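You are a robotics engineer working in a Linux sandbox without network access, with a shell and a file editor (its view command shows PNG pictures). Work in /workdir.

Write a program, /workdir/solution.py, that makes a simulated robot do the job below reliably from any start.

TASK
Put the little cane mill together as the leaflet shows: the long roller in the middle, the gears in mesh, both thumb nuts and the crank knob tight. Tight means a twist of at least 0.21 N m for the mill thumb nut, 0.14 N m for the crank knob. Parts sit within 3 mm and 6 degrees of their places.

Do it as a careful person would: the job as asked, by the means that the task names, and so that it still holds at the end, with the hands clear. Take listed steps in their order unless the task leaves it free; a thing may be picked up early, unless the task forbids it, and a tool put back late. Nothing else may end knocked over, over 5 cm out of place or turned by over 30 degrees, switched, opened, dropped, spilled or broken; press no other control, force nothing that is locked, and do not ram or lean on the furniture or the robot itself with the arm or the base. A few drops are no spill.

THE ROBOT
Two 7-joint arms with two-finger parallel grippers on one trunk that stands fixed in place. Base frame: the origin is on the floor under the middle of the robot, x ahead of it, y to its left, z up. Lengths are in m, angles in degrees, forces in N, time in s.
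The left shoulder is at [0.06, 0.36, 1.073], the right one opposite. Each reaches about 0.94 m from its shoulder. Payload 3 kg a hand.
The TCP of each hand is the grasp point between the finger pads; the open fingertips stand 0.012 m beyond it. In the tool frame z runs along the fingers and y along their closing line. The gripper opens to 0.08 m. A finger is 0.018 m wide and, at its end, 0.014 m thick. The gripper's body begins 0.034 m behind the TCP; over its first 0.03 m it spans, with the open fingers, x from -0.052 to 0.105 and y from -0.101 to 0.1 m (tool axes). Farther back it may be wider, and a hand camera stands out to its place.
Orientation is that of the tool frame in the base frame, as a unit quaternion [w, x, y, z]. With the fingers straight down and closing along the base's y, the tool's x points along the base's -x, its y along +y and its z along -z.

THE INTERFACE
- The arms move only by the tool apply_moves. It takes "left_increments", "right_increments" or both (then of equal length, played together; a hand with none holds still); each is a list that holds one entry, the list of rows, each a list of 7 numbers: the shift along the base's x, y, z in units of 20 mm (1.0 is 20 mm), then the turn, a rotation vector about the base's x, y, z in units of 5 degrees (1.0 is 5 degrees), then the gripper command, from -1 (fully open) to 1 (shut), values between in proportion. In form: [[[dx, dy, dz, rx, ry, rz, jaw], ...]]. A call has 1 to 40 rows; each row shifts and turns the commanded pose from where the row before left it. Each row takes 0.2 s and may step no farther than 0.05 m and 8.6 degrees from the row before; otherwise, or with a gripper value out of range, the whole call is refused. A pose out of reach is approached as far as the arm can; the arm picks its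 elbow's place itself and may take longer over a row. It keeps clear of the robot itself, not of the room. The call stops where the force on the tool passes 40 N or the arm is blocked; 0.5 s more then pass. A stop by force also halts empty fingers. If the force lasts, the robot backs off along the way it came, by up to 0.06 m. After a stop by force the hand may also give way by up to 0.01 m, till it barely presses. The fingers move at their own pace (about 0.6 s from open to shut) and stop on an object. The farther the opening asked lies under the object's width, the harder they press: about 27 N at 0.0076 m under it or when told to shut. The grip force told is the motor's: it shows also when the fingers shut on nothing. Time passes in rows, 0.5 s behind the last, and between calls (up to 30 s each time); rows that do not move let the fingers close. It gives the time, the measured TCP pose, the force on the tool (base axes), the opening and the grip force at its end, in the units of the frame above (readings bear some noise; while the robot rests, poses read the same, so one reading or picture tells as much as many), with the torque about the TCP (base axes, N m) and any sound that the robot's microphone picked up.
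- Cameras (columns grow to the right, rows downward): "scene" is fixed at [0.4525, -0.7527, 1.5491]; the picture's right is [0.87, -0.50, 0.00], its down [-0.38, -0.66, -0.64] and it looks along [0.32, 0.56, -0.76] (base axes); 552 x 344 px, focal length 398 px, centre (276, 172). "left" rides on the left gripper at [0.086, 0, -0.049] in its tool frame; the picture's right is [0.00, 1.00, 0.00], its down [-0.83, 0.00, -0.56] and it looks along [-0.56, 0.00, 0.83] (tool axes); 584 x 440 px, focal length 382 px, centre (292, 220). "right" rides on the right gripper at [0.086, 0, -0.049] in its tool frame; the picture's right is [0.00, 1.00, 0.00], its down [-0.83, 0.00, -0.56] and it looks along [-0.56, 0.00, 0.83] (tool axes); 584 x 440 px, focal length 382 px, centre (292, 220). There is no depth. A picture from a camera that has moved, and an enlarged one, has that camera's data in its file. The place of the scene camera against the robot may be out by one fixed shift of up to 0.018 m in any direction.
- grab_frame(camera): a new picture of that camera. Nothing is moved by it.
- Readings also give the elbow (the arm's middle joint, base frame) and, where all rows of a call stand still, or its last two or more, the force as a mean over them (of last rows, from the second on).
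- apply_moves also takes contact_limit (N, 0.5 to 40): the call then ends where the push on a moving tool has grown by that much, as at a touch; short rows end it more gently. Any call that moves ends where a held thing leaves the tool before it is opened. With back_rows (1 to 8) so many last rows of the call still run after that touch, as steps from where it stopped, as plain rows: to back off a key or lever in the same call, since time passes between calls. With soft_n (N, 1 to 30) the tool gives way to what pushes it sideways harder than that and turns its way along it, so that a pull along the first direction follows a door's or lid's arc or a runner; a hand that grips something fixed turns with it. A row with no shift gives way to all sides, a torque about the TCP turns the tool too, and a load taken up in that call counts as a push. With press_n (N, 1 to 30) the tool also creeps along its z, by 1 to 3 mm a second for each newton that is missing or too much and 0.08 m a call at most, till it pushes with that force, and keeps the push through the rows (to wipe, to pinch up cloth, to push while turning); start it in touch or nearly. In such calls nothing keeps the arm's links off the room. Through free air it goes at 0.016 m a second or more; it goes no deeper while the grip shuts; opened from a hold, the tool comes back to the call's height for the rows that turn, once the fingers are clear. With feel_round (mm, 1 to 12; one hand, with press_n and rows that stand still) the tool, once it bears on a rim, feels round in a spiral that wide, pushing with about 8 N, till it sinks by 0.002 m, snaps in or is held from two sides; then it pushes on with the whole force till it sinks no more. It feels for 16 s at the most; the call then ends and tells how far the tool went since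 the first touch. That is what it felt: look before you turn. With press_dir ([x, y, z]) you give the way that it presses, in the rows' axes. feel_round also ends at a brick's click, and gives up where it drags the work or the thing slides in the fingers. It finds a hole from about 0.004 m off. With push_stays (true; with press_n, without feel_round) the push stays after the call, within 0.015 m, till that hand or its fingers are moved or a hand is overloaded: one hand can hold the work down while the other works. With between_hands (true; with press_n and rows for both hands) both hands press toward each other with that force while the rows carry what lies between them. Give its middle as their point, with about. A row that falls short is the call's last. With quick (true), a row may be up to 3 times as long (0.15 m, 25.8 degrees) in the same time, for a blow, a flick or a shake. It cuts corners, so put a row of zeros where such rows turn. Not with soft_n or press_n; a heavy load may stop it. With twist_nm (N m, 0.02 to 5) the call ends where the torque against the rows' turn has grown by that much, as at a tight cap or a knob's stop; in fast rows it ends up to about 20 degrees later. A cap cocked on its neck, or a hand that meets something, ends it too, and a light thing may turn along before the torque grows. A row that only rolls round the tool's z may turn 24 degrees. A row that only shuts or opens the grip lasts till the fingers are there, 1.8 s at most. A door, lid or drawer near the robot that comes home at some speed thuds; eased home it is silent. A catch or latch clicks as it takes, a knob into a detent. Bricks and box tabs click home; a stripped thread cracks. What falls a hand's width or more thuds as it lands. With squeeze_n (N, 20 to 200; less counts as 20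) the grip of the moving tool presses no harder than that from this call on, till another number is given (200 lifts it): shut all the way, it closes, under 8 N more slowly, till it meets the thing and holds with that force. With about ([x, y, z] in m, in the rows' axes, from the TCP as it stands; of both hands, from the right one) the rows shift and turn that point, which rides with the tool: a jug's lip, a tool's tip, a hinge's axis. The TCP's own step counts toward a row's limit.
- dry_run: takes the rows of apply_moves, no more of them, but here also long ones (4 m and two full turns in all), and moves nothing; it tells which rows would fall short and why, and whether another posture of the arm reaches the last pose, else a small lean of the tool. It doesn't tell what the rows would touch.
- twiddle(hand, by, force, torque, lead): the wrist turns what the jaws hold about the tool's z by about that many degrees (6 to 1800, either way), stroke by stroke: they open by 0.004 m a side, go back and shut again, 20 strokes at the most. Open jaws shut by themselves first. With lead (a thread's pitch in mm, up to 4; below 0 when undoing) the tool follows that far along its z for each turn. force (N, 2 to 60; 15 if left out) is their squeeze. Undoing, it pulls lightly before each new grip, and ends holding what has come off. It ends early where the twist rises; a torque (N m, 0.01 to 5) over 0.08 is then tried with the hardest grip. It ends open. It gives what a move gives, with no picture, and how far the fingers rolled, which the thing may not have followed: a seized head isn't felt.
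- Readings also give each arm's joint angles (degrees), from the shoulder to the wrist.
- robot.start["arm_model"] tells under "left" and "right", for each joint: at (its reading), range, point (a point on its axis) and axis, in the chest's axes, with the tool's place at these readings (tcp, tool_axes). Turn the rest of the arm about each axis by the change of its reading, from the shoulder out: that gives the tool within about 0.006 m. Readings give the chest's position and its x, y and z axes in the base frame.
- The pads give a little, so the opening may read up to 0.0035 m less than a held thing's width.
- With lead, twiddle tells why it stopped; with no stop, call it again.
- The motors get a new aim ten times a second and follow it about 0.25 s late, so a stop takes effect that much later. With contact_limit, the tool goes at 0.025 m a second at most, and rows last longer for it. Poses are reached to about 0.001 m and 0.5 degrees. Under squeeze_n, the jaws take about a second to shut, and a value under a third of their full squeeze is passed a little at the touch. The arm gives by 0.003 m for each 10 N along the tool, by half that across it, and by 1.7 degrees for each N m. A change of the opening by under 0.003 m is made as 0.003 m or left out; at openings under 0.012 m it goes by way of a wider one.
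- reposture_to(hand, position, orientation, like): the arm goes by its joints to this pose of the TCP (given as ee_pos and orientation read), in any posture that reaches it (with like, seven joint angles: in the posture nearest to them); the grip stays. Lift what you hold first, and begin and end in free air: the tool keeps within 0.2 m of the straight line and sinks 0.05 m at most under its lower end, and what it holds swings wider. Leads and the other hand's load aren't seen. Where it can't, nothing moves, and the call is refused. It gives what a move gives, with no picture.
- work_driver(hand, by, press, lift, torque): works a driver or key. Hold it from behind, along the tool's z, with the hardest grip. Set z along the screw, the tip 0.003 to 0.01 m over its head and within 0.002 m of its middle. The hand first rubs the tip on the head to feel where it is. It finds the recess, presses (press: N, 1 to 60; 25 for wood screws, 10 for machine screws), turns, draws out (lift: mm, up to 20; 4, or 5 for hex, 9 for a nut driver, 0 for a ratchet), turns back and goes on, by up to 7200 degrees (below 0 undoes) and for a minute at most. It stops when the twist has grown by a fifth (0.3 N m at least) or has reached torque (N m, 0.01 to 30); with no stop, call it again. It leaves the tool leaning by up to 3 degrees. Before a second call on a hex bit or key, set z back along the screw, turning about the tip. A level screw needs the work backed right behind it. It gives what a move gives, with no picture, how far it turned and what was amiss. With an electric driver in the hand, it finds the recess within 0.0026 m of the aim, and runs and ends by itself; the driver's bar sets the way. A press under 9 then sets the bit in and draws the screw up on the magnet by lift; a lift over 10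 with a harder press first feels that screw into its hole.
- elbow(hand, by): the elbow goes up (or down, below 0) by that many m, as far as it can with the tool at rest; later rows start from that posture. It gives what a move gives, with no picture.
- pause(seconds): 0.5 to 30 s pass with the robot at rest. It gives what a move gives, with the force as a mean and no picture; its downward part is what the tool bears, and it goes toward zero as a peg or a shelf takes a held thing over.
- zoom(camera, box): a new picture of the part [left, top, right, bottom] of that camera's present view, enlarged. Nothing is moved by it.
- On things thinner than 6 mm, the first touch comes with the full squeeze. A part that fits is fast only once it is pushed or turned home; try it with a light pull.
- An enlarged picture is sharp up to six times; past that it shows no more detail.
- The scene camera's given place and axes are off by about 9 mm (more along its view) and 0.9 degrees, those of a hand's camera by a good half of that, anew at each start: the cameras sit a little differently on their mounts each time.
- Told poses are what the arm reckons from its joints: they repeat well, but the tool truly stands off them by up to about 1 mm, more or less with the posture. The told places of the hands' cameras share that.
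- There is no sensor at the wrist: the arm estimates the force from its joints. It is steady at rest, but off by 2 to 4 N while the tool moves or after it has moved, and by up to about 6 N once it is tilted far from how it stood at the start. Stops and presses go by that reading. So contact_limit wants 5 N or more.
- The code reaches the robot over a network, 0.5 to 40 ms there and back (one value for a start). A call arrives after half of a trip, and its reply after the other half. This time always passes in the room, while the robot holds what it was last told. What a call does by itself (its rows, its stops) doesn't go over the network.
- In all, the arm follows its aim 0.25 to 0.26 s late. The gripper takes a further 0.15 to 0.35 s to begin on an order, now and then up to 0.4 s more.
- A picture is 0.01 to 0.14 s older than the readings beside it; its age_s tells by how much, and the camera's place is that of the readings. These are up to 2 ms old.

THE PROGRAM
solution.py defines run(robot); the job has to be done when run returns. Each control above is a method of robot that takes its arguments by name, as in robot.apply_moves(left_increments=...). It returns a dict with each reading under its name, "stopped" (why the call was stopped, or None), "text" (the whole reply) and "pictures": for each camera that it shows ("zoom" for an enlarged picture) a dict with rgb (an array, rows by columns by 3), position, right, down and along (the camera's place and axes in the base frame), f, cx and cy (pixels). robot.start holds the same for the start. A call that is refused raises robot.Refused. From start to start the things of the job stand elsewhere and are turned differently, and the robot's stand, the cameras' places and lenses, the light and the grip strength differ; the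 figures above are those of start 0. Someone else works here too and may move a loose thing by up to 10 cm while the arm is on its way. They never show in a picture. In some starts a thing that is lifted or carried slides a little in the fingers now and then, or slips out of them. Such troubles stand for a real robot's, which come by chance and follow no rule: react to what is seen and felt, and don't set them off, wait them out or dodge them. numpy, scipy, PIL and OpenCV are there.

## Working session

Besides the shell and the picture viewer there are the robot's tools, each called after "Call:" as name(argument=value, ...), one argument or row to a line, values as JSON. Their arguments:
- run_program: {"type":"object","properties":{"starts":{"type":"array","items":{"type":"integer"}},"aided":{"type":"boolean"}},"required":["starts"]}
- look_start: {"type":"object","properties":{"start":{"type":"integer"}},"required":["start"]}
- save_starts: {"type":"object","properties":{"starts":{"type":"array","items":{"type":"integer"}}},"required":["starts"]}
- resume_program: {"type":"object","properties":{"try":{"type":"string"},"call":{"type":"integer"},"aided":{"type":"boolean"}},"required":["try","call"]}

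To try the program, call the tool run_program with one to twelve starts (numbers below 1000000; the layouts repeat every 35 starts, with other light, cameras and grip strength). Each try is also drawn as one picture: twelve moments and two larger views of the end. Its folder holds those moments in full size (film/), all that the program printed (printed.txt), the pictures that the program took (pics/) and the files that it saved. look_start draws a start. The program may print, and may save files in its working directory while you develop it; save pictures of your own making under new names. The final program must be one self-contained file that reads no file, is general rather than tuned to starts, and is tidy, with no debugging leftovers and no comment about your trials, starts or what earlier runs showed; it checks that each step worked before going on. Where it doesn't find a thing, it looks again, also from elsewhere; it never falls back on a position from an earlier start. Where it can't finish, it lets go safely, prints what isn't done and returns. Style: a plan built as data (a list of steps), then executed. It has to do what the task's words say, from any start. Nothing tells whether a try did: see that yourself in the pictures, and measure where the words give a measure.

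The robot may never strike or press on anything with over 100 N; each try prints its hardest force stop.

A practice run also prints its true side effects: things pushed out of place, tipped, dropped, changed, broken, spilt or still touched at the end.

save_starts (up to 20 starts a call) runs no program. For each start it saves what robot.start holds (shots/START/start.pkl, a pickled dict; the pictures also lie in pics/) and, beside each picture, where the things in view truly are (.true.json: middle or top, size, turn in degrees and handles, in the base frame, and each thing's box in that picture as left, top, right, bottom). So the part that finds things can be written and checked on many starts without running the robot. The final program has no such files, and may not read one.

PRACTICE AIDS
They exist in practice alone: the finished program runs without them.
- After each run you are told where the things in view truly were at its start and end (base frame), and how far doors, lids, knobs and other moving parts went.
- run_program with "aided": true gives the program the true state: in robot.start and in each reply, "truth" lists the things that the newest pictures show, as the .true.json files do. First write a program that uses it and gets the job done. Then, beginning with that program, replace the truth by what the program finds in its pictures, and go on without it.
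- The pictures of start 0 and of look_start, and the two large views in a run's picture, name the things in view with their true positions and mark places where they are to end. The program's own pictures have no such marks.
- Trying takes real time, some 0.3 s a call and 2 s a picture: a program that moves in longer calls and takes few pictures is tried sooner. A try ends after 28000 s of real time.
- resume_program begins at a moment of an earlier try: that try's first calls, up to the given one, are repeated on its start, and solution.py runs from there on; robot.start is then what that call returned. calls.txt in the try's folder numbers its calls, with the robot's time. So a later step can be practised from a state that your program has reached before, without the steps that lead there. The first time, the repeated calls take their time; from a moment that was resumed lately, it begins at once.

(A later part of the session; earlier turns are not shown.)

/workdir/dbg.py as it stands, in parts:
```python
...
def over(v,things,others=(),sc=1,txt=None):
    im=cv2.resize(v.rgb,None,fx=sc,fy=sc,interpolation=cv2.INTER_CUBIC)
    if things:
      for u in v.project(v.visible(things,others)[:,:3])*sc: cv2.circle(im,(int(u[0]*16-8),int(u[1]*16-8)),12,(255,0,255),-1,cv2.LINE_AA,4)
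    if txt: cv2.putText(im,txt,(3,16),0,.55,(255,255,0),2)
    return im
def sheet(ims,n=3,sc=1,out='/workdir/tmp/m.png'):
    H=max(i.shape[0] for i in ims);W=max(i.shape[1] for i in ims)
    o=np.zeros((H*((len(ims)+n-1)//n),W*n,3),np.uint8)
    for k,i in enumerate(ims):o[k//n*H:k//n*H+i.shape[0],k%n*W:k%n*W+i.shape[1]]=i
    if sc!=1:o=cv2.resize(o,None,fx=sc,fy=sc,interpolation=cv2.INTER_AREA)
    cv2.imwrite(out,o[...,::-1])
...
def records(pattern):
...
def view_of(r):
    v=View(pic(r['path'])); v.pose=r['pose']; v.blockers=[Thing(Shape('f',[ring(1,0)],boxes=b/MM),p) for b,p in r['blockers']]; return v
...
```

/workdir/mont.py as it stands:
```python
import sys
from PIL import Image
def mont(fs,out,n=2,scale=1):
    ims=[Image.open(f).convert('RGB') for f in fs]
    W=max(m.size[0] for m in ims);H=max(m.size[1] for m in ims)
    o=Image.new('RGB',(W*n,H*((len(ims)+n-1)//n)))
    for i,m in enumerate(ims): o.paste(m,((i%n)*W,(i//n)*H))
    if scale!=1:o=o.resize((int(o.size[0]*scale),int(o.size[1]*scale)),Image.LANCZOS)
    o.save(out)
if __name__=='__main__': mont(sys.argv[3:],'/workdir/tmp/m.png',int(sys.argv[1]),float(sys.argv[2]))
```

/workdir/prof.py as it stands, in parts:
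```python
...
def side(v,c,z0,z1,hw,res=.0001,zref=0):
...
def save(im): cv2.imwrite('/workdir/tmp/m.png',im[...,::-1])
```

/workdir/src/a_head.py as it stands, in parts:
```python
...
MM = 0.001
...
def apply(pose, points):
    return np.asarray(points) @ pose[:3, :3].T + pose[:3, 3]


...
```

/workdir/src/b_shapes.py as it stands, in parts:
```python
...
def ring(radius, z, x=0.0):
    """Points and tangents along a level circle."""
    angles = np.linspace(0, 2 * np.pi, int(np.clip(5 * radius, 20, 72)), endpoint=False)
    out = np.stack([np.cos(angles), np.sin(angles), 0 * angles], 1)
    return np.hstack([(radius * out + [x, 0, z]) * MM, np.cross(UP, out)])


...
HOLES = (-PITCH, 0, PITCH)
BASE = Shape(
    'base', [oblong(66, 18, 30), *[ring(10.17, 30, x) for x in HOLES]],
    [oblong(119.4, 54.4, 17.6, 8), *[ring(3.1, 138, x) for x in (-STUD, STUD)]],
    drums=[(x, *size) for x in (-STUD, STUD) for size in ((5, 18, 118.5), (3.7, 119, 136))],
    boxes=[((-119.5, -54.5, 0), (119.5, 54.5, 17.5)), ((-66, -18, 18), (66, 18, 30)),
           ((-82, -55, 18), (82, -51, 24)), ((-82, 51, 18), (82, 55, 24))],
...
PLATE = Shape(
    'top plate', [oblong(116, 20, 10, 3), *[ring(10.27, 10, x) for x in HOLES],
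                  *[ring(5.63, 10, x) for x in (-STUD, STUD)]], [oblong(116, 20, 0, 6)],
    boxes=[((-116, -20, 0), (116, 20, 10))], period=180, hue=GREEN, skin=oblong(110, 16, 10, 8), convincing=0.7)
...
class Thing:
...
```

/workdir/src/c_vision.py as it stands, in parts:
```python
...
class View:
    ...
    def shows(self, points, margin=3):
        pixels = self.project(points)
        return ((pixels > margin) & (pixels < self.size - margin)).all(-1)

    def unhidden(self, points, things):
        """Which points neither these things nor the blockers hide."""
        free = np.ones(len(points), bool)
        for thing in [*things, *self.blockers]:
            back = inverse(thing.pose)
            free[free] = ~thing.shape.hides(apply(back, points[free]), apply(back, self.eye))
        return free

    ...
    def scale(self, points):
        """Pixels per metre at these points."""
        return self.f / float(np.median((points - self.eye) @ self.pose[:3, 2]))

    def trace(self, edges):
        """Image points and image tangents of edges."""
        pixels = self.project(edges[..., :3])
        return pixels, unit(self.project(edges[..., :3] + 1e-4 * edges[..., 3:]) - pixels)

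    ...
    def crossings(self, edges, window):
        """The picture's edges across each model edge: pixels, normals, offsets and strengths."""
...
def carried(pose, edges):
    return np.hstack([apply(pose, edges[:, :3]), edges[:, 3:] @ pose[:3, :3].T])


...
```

View /workdir/tmp/m.png

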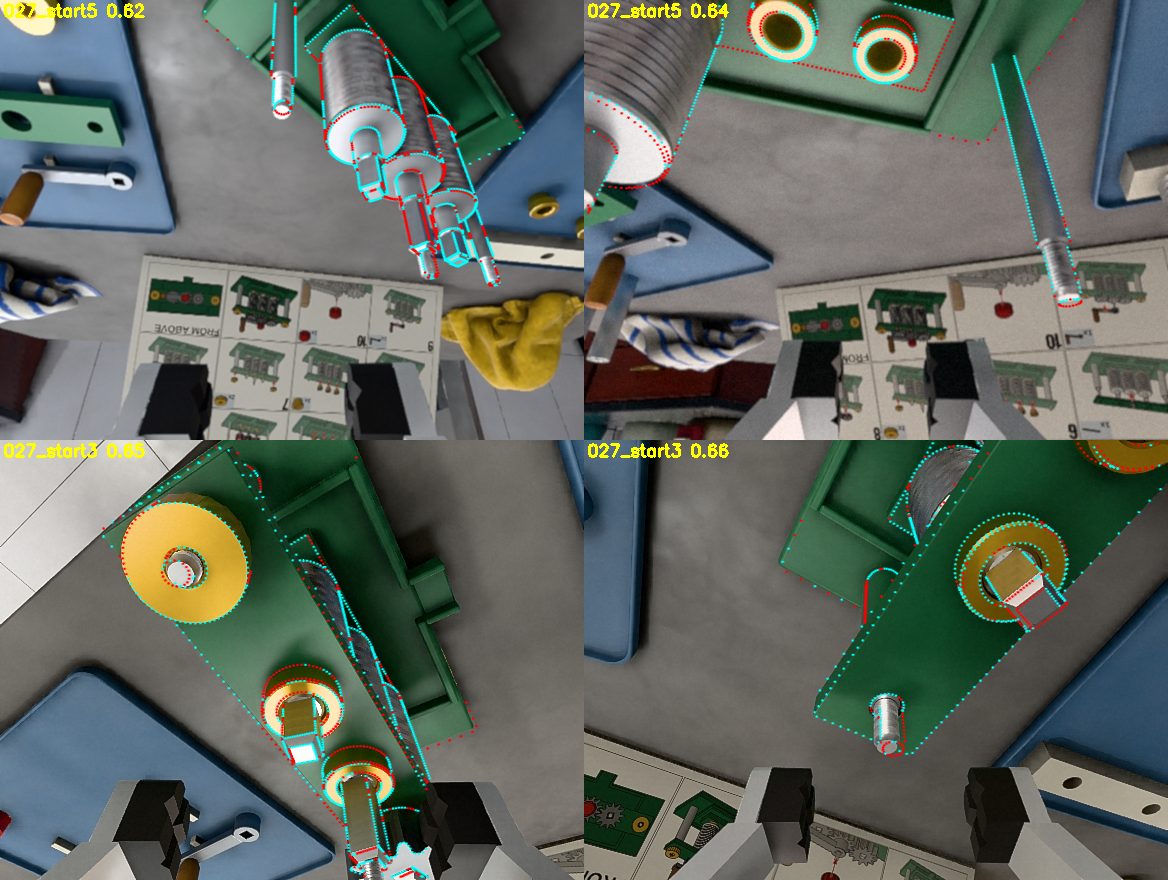

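```bash
cd /workdir && ls runs/027_start3/film | tail -4; python3 - <<'E'
from PIL import Image
im=Image.open('/workdir/runs/027_start3/film.png'); print(im.size); w,h=im.size
im.crop((0,int(h*0.56),w,h)).save('/workdir/tmp/m.png')
E
grep -A9 "STEP 22" runs/027_start3/log.txt | cut -c1-150; grep "lower short" runs/027_start3/log.txt | cut -c13-75; grep -c feel runs/027_*/log.txt
```

```text
08_942s.png
09_1131s.png
10_1482s.png
11_1738s.png
(1280, 1000)
 678 1171.6 STEP 22 fit the crank at +0 mm, 142 mm up real 992
 684 1182.7    fit refit base 0.81 d [-0.2  0.9 -0.1] [-0.2 -0.2 -0.1] [676.0 -39.2 729.6 y175.1 l0.3]
 685 1182.7    fit refit base 0.68 d [-0.4 -0.  -0.3] [-0.  -0.   0.1] [676.8 -39.9 729.3 y175.2 l0.0]
 686 1182.7    fit sight long roller 0.99 d [ 0.1  0.6 -1.3] [-0.   0.  -0.6] [677.4 -40.0 751.0 y-95.4 l0.0]
 691 1189.6    fit take crank 0.91 d [ 1.1  1.2 -1.2] [-0.  -0.  -0.2] [806.5 -217.2 732.6 y-86.7 l0.0]
 695 1194.5    grip w 22.7 F 44 [806.3 -217.1 748.0 y-87 t0]
 700 1201.5    fit gauge crank 0.93 d [ 0.7 -0.1 -0.3] [0.1 0.3 0.6] [678.1 -39.3 910.6 y-4.9 l0.6]
 700 1201.5    fit gauge crank 0.93 d [ 0.7 -0.1 -0.3] [0.1 0.3 0.6] [678.1 -39.3 910.6 y-5.0 l0.6]
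 700 1201.5    in hand [-0.9  0.1  0.6] w 22.7
 703 1206.5    lower short 3.8 dxy [-0.2  0.6] dF [1.1 0.1 2.2] [676.3 -39.5 890.7 y-6 t0]
   lower short 1.2 dxy [-0.3 -0.3] dF [-0.8 -0.3 -0.7] [717.9 -
   lower short -0.2 dxy [0.2 0.3] dF [-1.8  1.7 -0.7] [675.4 -3
   lower short 0.0 dxy [ 0.1 -0.4] dF [-0.9  0.3  0.7] [634.5 -
   lower short -0.5 dxy [ 0.3 -0.3] dF [-2.1  0.4  3.9] [718.7 
   lower short -0.7 dxy [0.3 0.5] dF [1.2 1.1 3.4] [634.4 -35.2
   lower short -0.6 dxy [ 0.5 -0.2] dF [-0.1 -2.   3.6] [676.9 
   lower short 2.6 dxy [-1.2 -0.4] dF [-4.  -1.8  1.8] [776.1 -
   lower short 0.2 dxy [0.1 0.5] dF [-0.4  0.8 12.4] [577.6 -29
   lower short 12.4 dxy [ 0.1 -0.9] dF [-1.4 -0.1  1.6] [710.2 
   lower short 2.4 dxy [-1.4  0.1] dF [-0.9 -1.5  0. ] [708.7 -
   lower short 1.8 dxy [-0.3 -0.2] dF [-0.2  0.2  1.1] [717.8 -
   lower short 11.4 dxy [-0.2 -1.1] dF [ 0.7  1.3 -1.7] [634.4 
   lower short 1.5 dxy [0.  1.5] dF [-0.7 -0.5 -0.5] [634.6 -33
   lower short 1.0 dxy [ 0.2 -0.2] dF [-0.8  1.6  0. ] [677.5 -
   lower short 8.1 dxy [ 0.  -0.9] dF [-1.   0.   0.2] [775.5 -
   lower short -0.9 dxy [ 0.1 -1.7] dF [-2.6 -1.   6.1] [775.6 
   lower short -0.6 dxy [0.7 0.6] dF [4.9 2.1 1.9] [576.4 -29.9
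   lower short 6.0 dxy [0.2 0.3] dF [ 0.7 -0.4 -1. ] [718.6 -42
   lower short -0.0 dxy [ 0.6 -0.1] dF [ 0.1 -0.5  1.6] [719.0 
   lower short 5.1 dxy [-0.   0.4] dF [-0.5  0.4 -0.3] [634.4 -
   lower short -0.4 dxy [-0.   0.6] dF [0.9 1.3 1.3] [634.4 -35
   lower short 17.5 dxy [ 0.1 -0.1] dF [-1.2  0.3  0.9] [677.5 
   lower short 0.2 dxy [ 0.  -0.3] dF [-0.4  0.3  0.9] [677.4 -
   lower short 3.8 dxy [-0.2  0.6] dF [1.1 0.1 2.2] [676.3 -39.
   lower short -0.9 dxy [0.3 0.6] dF [-1.6 -0.8  1.3] [676.8 -3
   lower short -0.5 dxy [0.2 0.4] dF [-1.3  1.9  7.2] [675.9 -4
runs/027_start10/log.txt:1
runs/027_start12/log.txt:0
runs/027_start13/log.txt:0
runs/027_start15/log.txt:0
runs/027_start3/log.txt:3
runs/027_start5/log.txt:1
```

View /workdir/tmp/m.png

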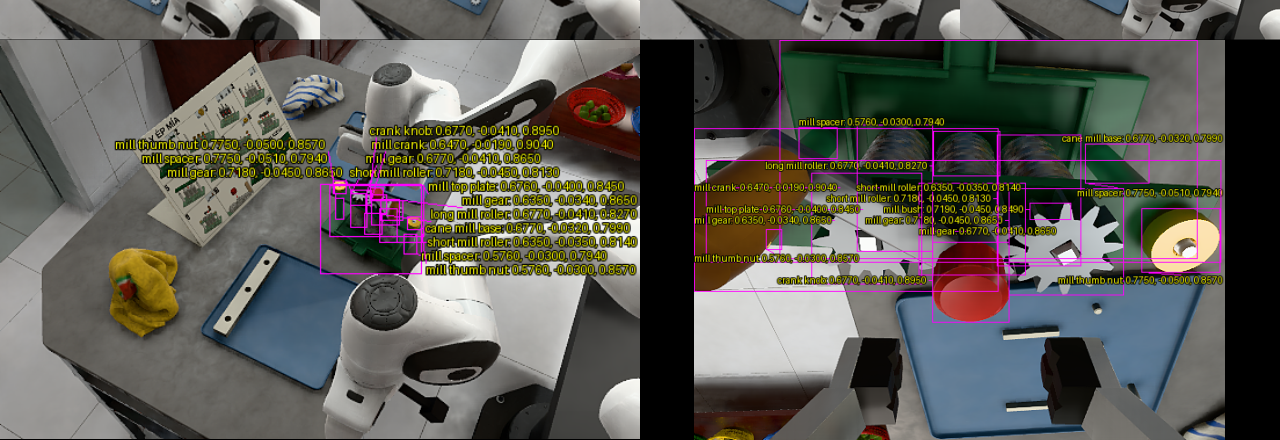

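```bash
cd /workdir && for s in 3 5 10; do grep -B6 -A2 " feel " runs/027_start$s/log.txt | grep -v "fit gauge\|grip w" | cut -c13-260; echo; done
```

```text
   fit take top plate 0.97 d [0.1 0.1 0.1] [-0. -0.  0.] [745.2 -319.9 740.8 y-86.7 l0.0]
   in hand [32.   0.2  6.8] w 40.0
   lower short 12.4 dxy [ 0.1 -0.9] dF [-1.4 -0.1  1.6] [710.2 -43.8 864.0 y-5 t4]
   feel stopped in row 3 (right hand): it sank and bears again, or is held from two sides; the commanded pose is now the measured one right joints allow a turn about the tool's z of: [100.0, -260.0] | the right tool went since the first touch: [-0.
   lower short 2.4 dxy [-1.4  0.1] dF [-0.9 -1.5  0. ] [708.7 -42.8 854.0 y-6 t4]
   fit check top plate 0.89 d [-1.5  0.4  2.2] [ 0.3 -0.1  0.2] [676.3 -39.4 839.0 y-5.7 l0.3]

   fit take bush 0.99 d [ 0.9 -0.4 -1.2] [ 0. -0. -0.] [782.5 160.0 733.9 y-10.1 l0.0]
   in hand [3.1 0.1 9.3] w 24.1
   lower short 11.4 dxy [-0.2 -1.1] dF [ 0.7  1.3 -1.7] [634.4 -36.5 877.5 y-20 t21]
   feel stopped in row 3 (left hand): it sank and bears again, or is held from two sides; the commanded pose is now the measured one left joints allow a turn about the tool's z of: [270.0, -140.0] | the left tool went since the first touch: [0.0002
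   lower short 1.5 dxy [0.  1.5] dF [-0.7 -0.5 -0.5] [634.6 -33.9 867.6 y-20 t21]
   fit check bush 1.00 d [-0.6  0.1  1.7] [ 0.  -0.1 -0. ] [634.5 -35.1 840.0 y-20.3 l0.1]

   fit take thumb nut 0.99 d [0.4 0.2 1.4] [ 0.  0. -0.] [660.5 -324.6 732.8 y1.2 l0.0]
   in hand [-0.2  0.1  2. ] w 29.2
   lower short 8.1 dxy [ 0.  -0.9] dF [-1.   0.   0.2] [775.5 -49.7 881.2 y25 t0]
   feel stopped in row 3 (right hand): it sank and bears again, or is held from two sides; the commanded pose is now the measured one right joints allow a turn about the tool's z of: [130.0, -220.0] | the right tool went since the first touch: [0.0
   lower short -0.9 dxy [ 0.1 -1.7] dF [-2.6 -1.   6.1] [775.6 -50.5 872.2 y25 t0]
   fit check thumb nut 0.99 d [-0.7 -1.3 -0.7] [ 0.   0.3 -0. ] [775.5 -50.1 856.3 y25.2 l0.3]

   fit take bush 0.99 d [-0.  -0.1 -0.8] [-0. -0. -0.] [718.6 64.7 734.2 y-25.0 l0.0]
   in hand [ 0.9 -0.1  6.6] w 24.8
   lower short 8.6 dxy [-0.1 -0.6] dF [0.4 0.5 0.2] [671.1 -122.6 783.8 y-6 t9]
   feel stopped in row 3 (left hand): it sank and bears again, or is held from two sides; the commanded pose is now the measured one left joints allow a turn about the tool's z of: [260.0, -90.0] | the left tool went since the first touch: [-0.0005
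   lower short -0.7 dxy [-0.3 -0.2] dF [ 0.4 -0.3 -0.7] [670.9 -122.2 774.5 y-6 t10]
   fit check bush 1.00 d [-0.6 -0.  -0.5] [-0.  -0.1 -0. ] [670.8 -122.1 750.0 y-5.9 l0.1]

   fit take bush 1.00 d [-0.9  0.3 -0.6] [ 0. -0. -0.] [720.3 235.7 734.9 y-3.5 l0.0]
   in hand [ 2.7 -0.1  7. ] w 24.8
   lower short 9.7 dxy [0.9 0.3] dF [0.2 0.8 1.6] [661.8 -129.0 785.1 y-110 t20]
   feel stopped in row 3 (left hand): it sank and bears again, or is held from two sides; the commanded pose is now the measured one left joints allow a turn about the tool's z of: [140.0, -220.0] | the left tool went since the first touch: [0.0005
   lower short -0.0 dxy [1.6 2. ] dF [-2.   1.3  7.3] [662.5 -127.3 775.4 y-112 t20]
   fit check bush 0.99 d [-2.4  0.7  0.4] [ 0.1 -0.2  0. ] [662.6 -127.2 750.3 y-112.1 l0.3]
```

```bash
cd /workdir && grep -A32 "STEP 3" runs/027_start10/log.txt | grep "refit\|check\|lower\|STEP" | cut -c1-150; ls runs/027_start10/o*.jpg | sed -n 3,12p | xargs -n1 basename | tr '\n' ' '
```

```text
 129  157.3 STEP 3 fit the bush at -42 mm, 20 mm up real 166
 133  172.8    fit refit base 0.76 d [-0.3 -0.5  0.7] [ 0.  -0.1 -0.3] [662.0 -128.3 730.6 y54.7 l0.1]
 134  172.8    fit refit base 0.78 d [-0.  -0.7 -0.2] [0. 0. 0.] [662.5 -128.7 730.4 y54.7 l0.0]
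 151  197.2    lower short 0.4 dxy [-0.4  0.4] dF [0.6 0.1 1.5] [638.0 -162.8 775.8 y-65 t10]
 154  200.2    fit check bush 1.00 d [-0.6 -0.   0.2] [ 0.  -0.2  0. ] [638.0 -162.6 750.5 y-65.1 l0.2]
 154  200.2 STEP 4 fit the bush at +0 mm, 20 mm up real 197
 159  208.6    fit refit base 0.76 d [ 0.1  1.  -0.2] [0.8 0.2 0.2] [661.3 -127.9 730.2 y54.9 l0.8]
 160  208.6    fit refit base 0.78 d [-1.3  0.1 -0.2] [ 0.  0. -0.] [660.9 -129.1 729.9 y54.9 l0.0]
 179  234.5    lower short 9.7 dxy [0.9 0.3] dF [0.2 0.8 1.6] [661.8 -129.0 785.1 y-110 t20]
 181  245.5    lower short -0.0 dxy [1.6 2. ] dF [-2.   1.3  7.3] [662.5 -127.3 775.4 y-112 t20]
 185  248.9    fit check bush 0.99 d [-2.4  0.7  0.4] [ 0.1 -0.2  0. ] [662.6 -127.2 750.3 y-112.1 l0.3]
 185  248.9 STEP 5 fit the bush at +42 mm, 20 mm up real 240
 190  258.7    fit refit base 0.88 d [ 2.  -0.4  0.5] [-0.2  0.4 -0. ] [662.4 -127.9 730.7 y54.8 l0.4]
 191  258.7    fit refit base 0.76 d [-0.8  0.1 -0.2] [-0.  -0.  -0.1] [661.8 -128.3 730.3 y54.8 l0.0]
 208  281.8    lower short 0.4 dxy [-0.  -0.2] dF [ 0.8 -0.1  1.4] [686.3 -94.0 774.7 y-6 t10]
 211  284.8    fit check bush 0.99 d [-0.  -0.2  0.4] [-0.  -0.2 -0. ] [686.1 -94.2 750.7 y-5.4 l0.2]
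 211  284.8 STEP 6 fit the short roller at -42 mm, 23 mm up real 269
o0133_3.jpg o0134_4.jpg o0139_5.jpg o0147_6.jpg o0147_7.jpg o0154_8.jpg o0159_9.jpg o0160_10.jpg o0165_11.jpg o0175_12.jpg 
```

```bash
cd /workdir && python3 mont.py 2 1 runs/027_start10/o0159_9.jpg runs/027_start10/o0160_10.jpg
```

```text
(no output)
```

View /workdir/tmp/m.png

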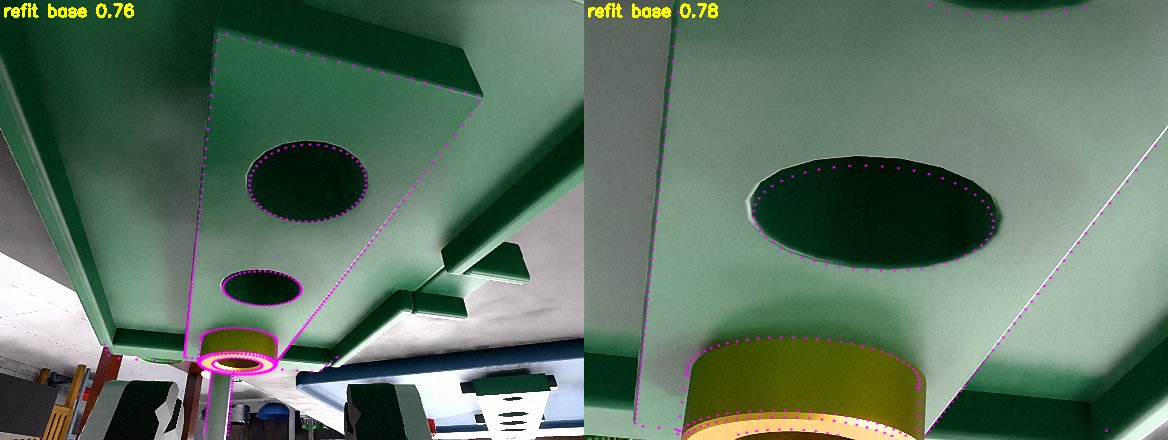

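```bash
cd /workdir && cat > t.py <<'E'
from dbg import *
def prof(v,T,x,z,radii,others):
    out=[]
    for rad in radii:
        e=carried(T.pose,ring(rad,z,x)); e=e[v.shows(e[:,:3])&v.unhidden(e[:,:3],others)]
        if len(e)<20: return None
        px,t=v.trace(e); side=np.abs(t[:,1])>.9
        _,_,off,st=v.crossings(e[side],2); out.append(((np.abs(off)<.7)*st).max(1).mean() if side.any() else 0)
    return np.array(out)
for name,shape,z,xs,radii in (('boss',BASE,30,HOLES,np.arange(9.6,11.8,.15)),('plate hole',PLATE,10,HOLES,np.arange(9.6,11.8,.15)),('plate stud',PLATE,10,(-100,100),np.arange(5,7.2,.15))):
  P=[]
  for r in records('027_*'):
    if r['share']<.6 or 'zoom' not in r['path']: continue
    T=[Thing(t.shape,r['m']@t.pose) for t in r['things']]
    for t in T:
        if t.shape is shape:
            v=view_of(r)
            for x in xs:
                p=prof(v,t,x,z,radii,[o for o in T if o is not t])
                if p is not None and v.scale(apply(t.pose,[[x*MM,0,z*MM]]))>3500: P.append(p)
  print(name,len(P),' '.join('%.1f:%.2f'%a for a in zip(radii,np.mean(P,0))) if P else '')
R=[r for r in records('027_start3') if r['who']==['sight','refit'] and not any(r['span'])]
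print(len(R)); sheet([over(view_of(r),[Thing(t.shape,r['m']@t.pose) for t in r['things']]) for r in (R[0],R[3],R[8],R[11])],2,.8)
E
python3 t.py
```

```text
boss 13 9.6:0.02 9.8:0.05 9.9:0.05 10.1:0.07 10.2:0.12 10.4:0.11 10.5:0.21 10.7:0.20 10.8:0.19 11.0:0.11 11.1:0.12 11.3:0.01 11.4:0.02 11.6:0.00 11.7:0.00
plate hole 0 
plate stud 0 
18
```

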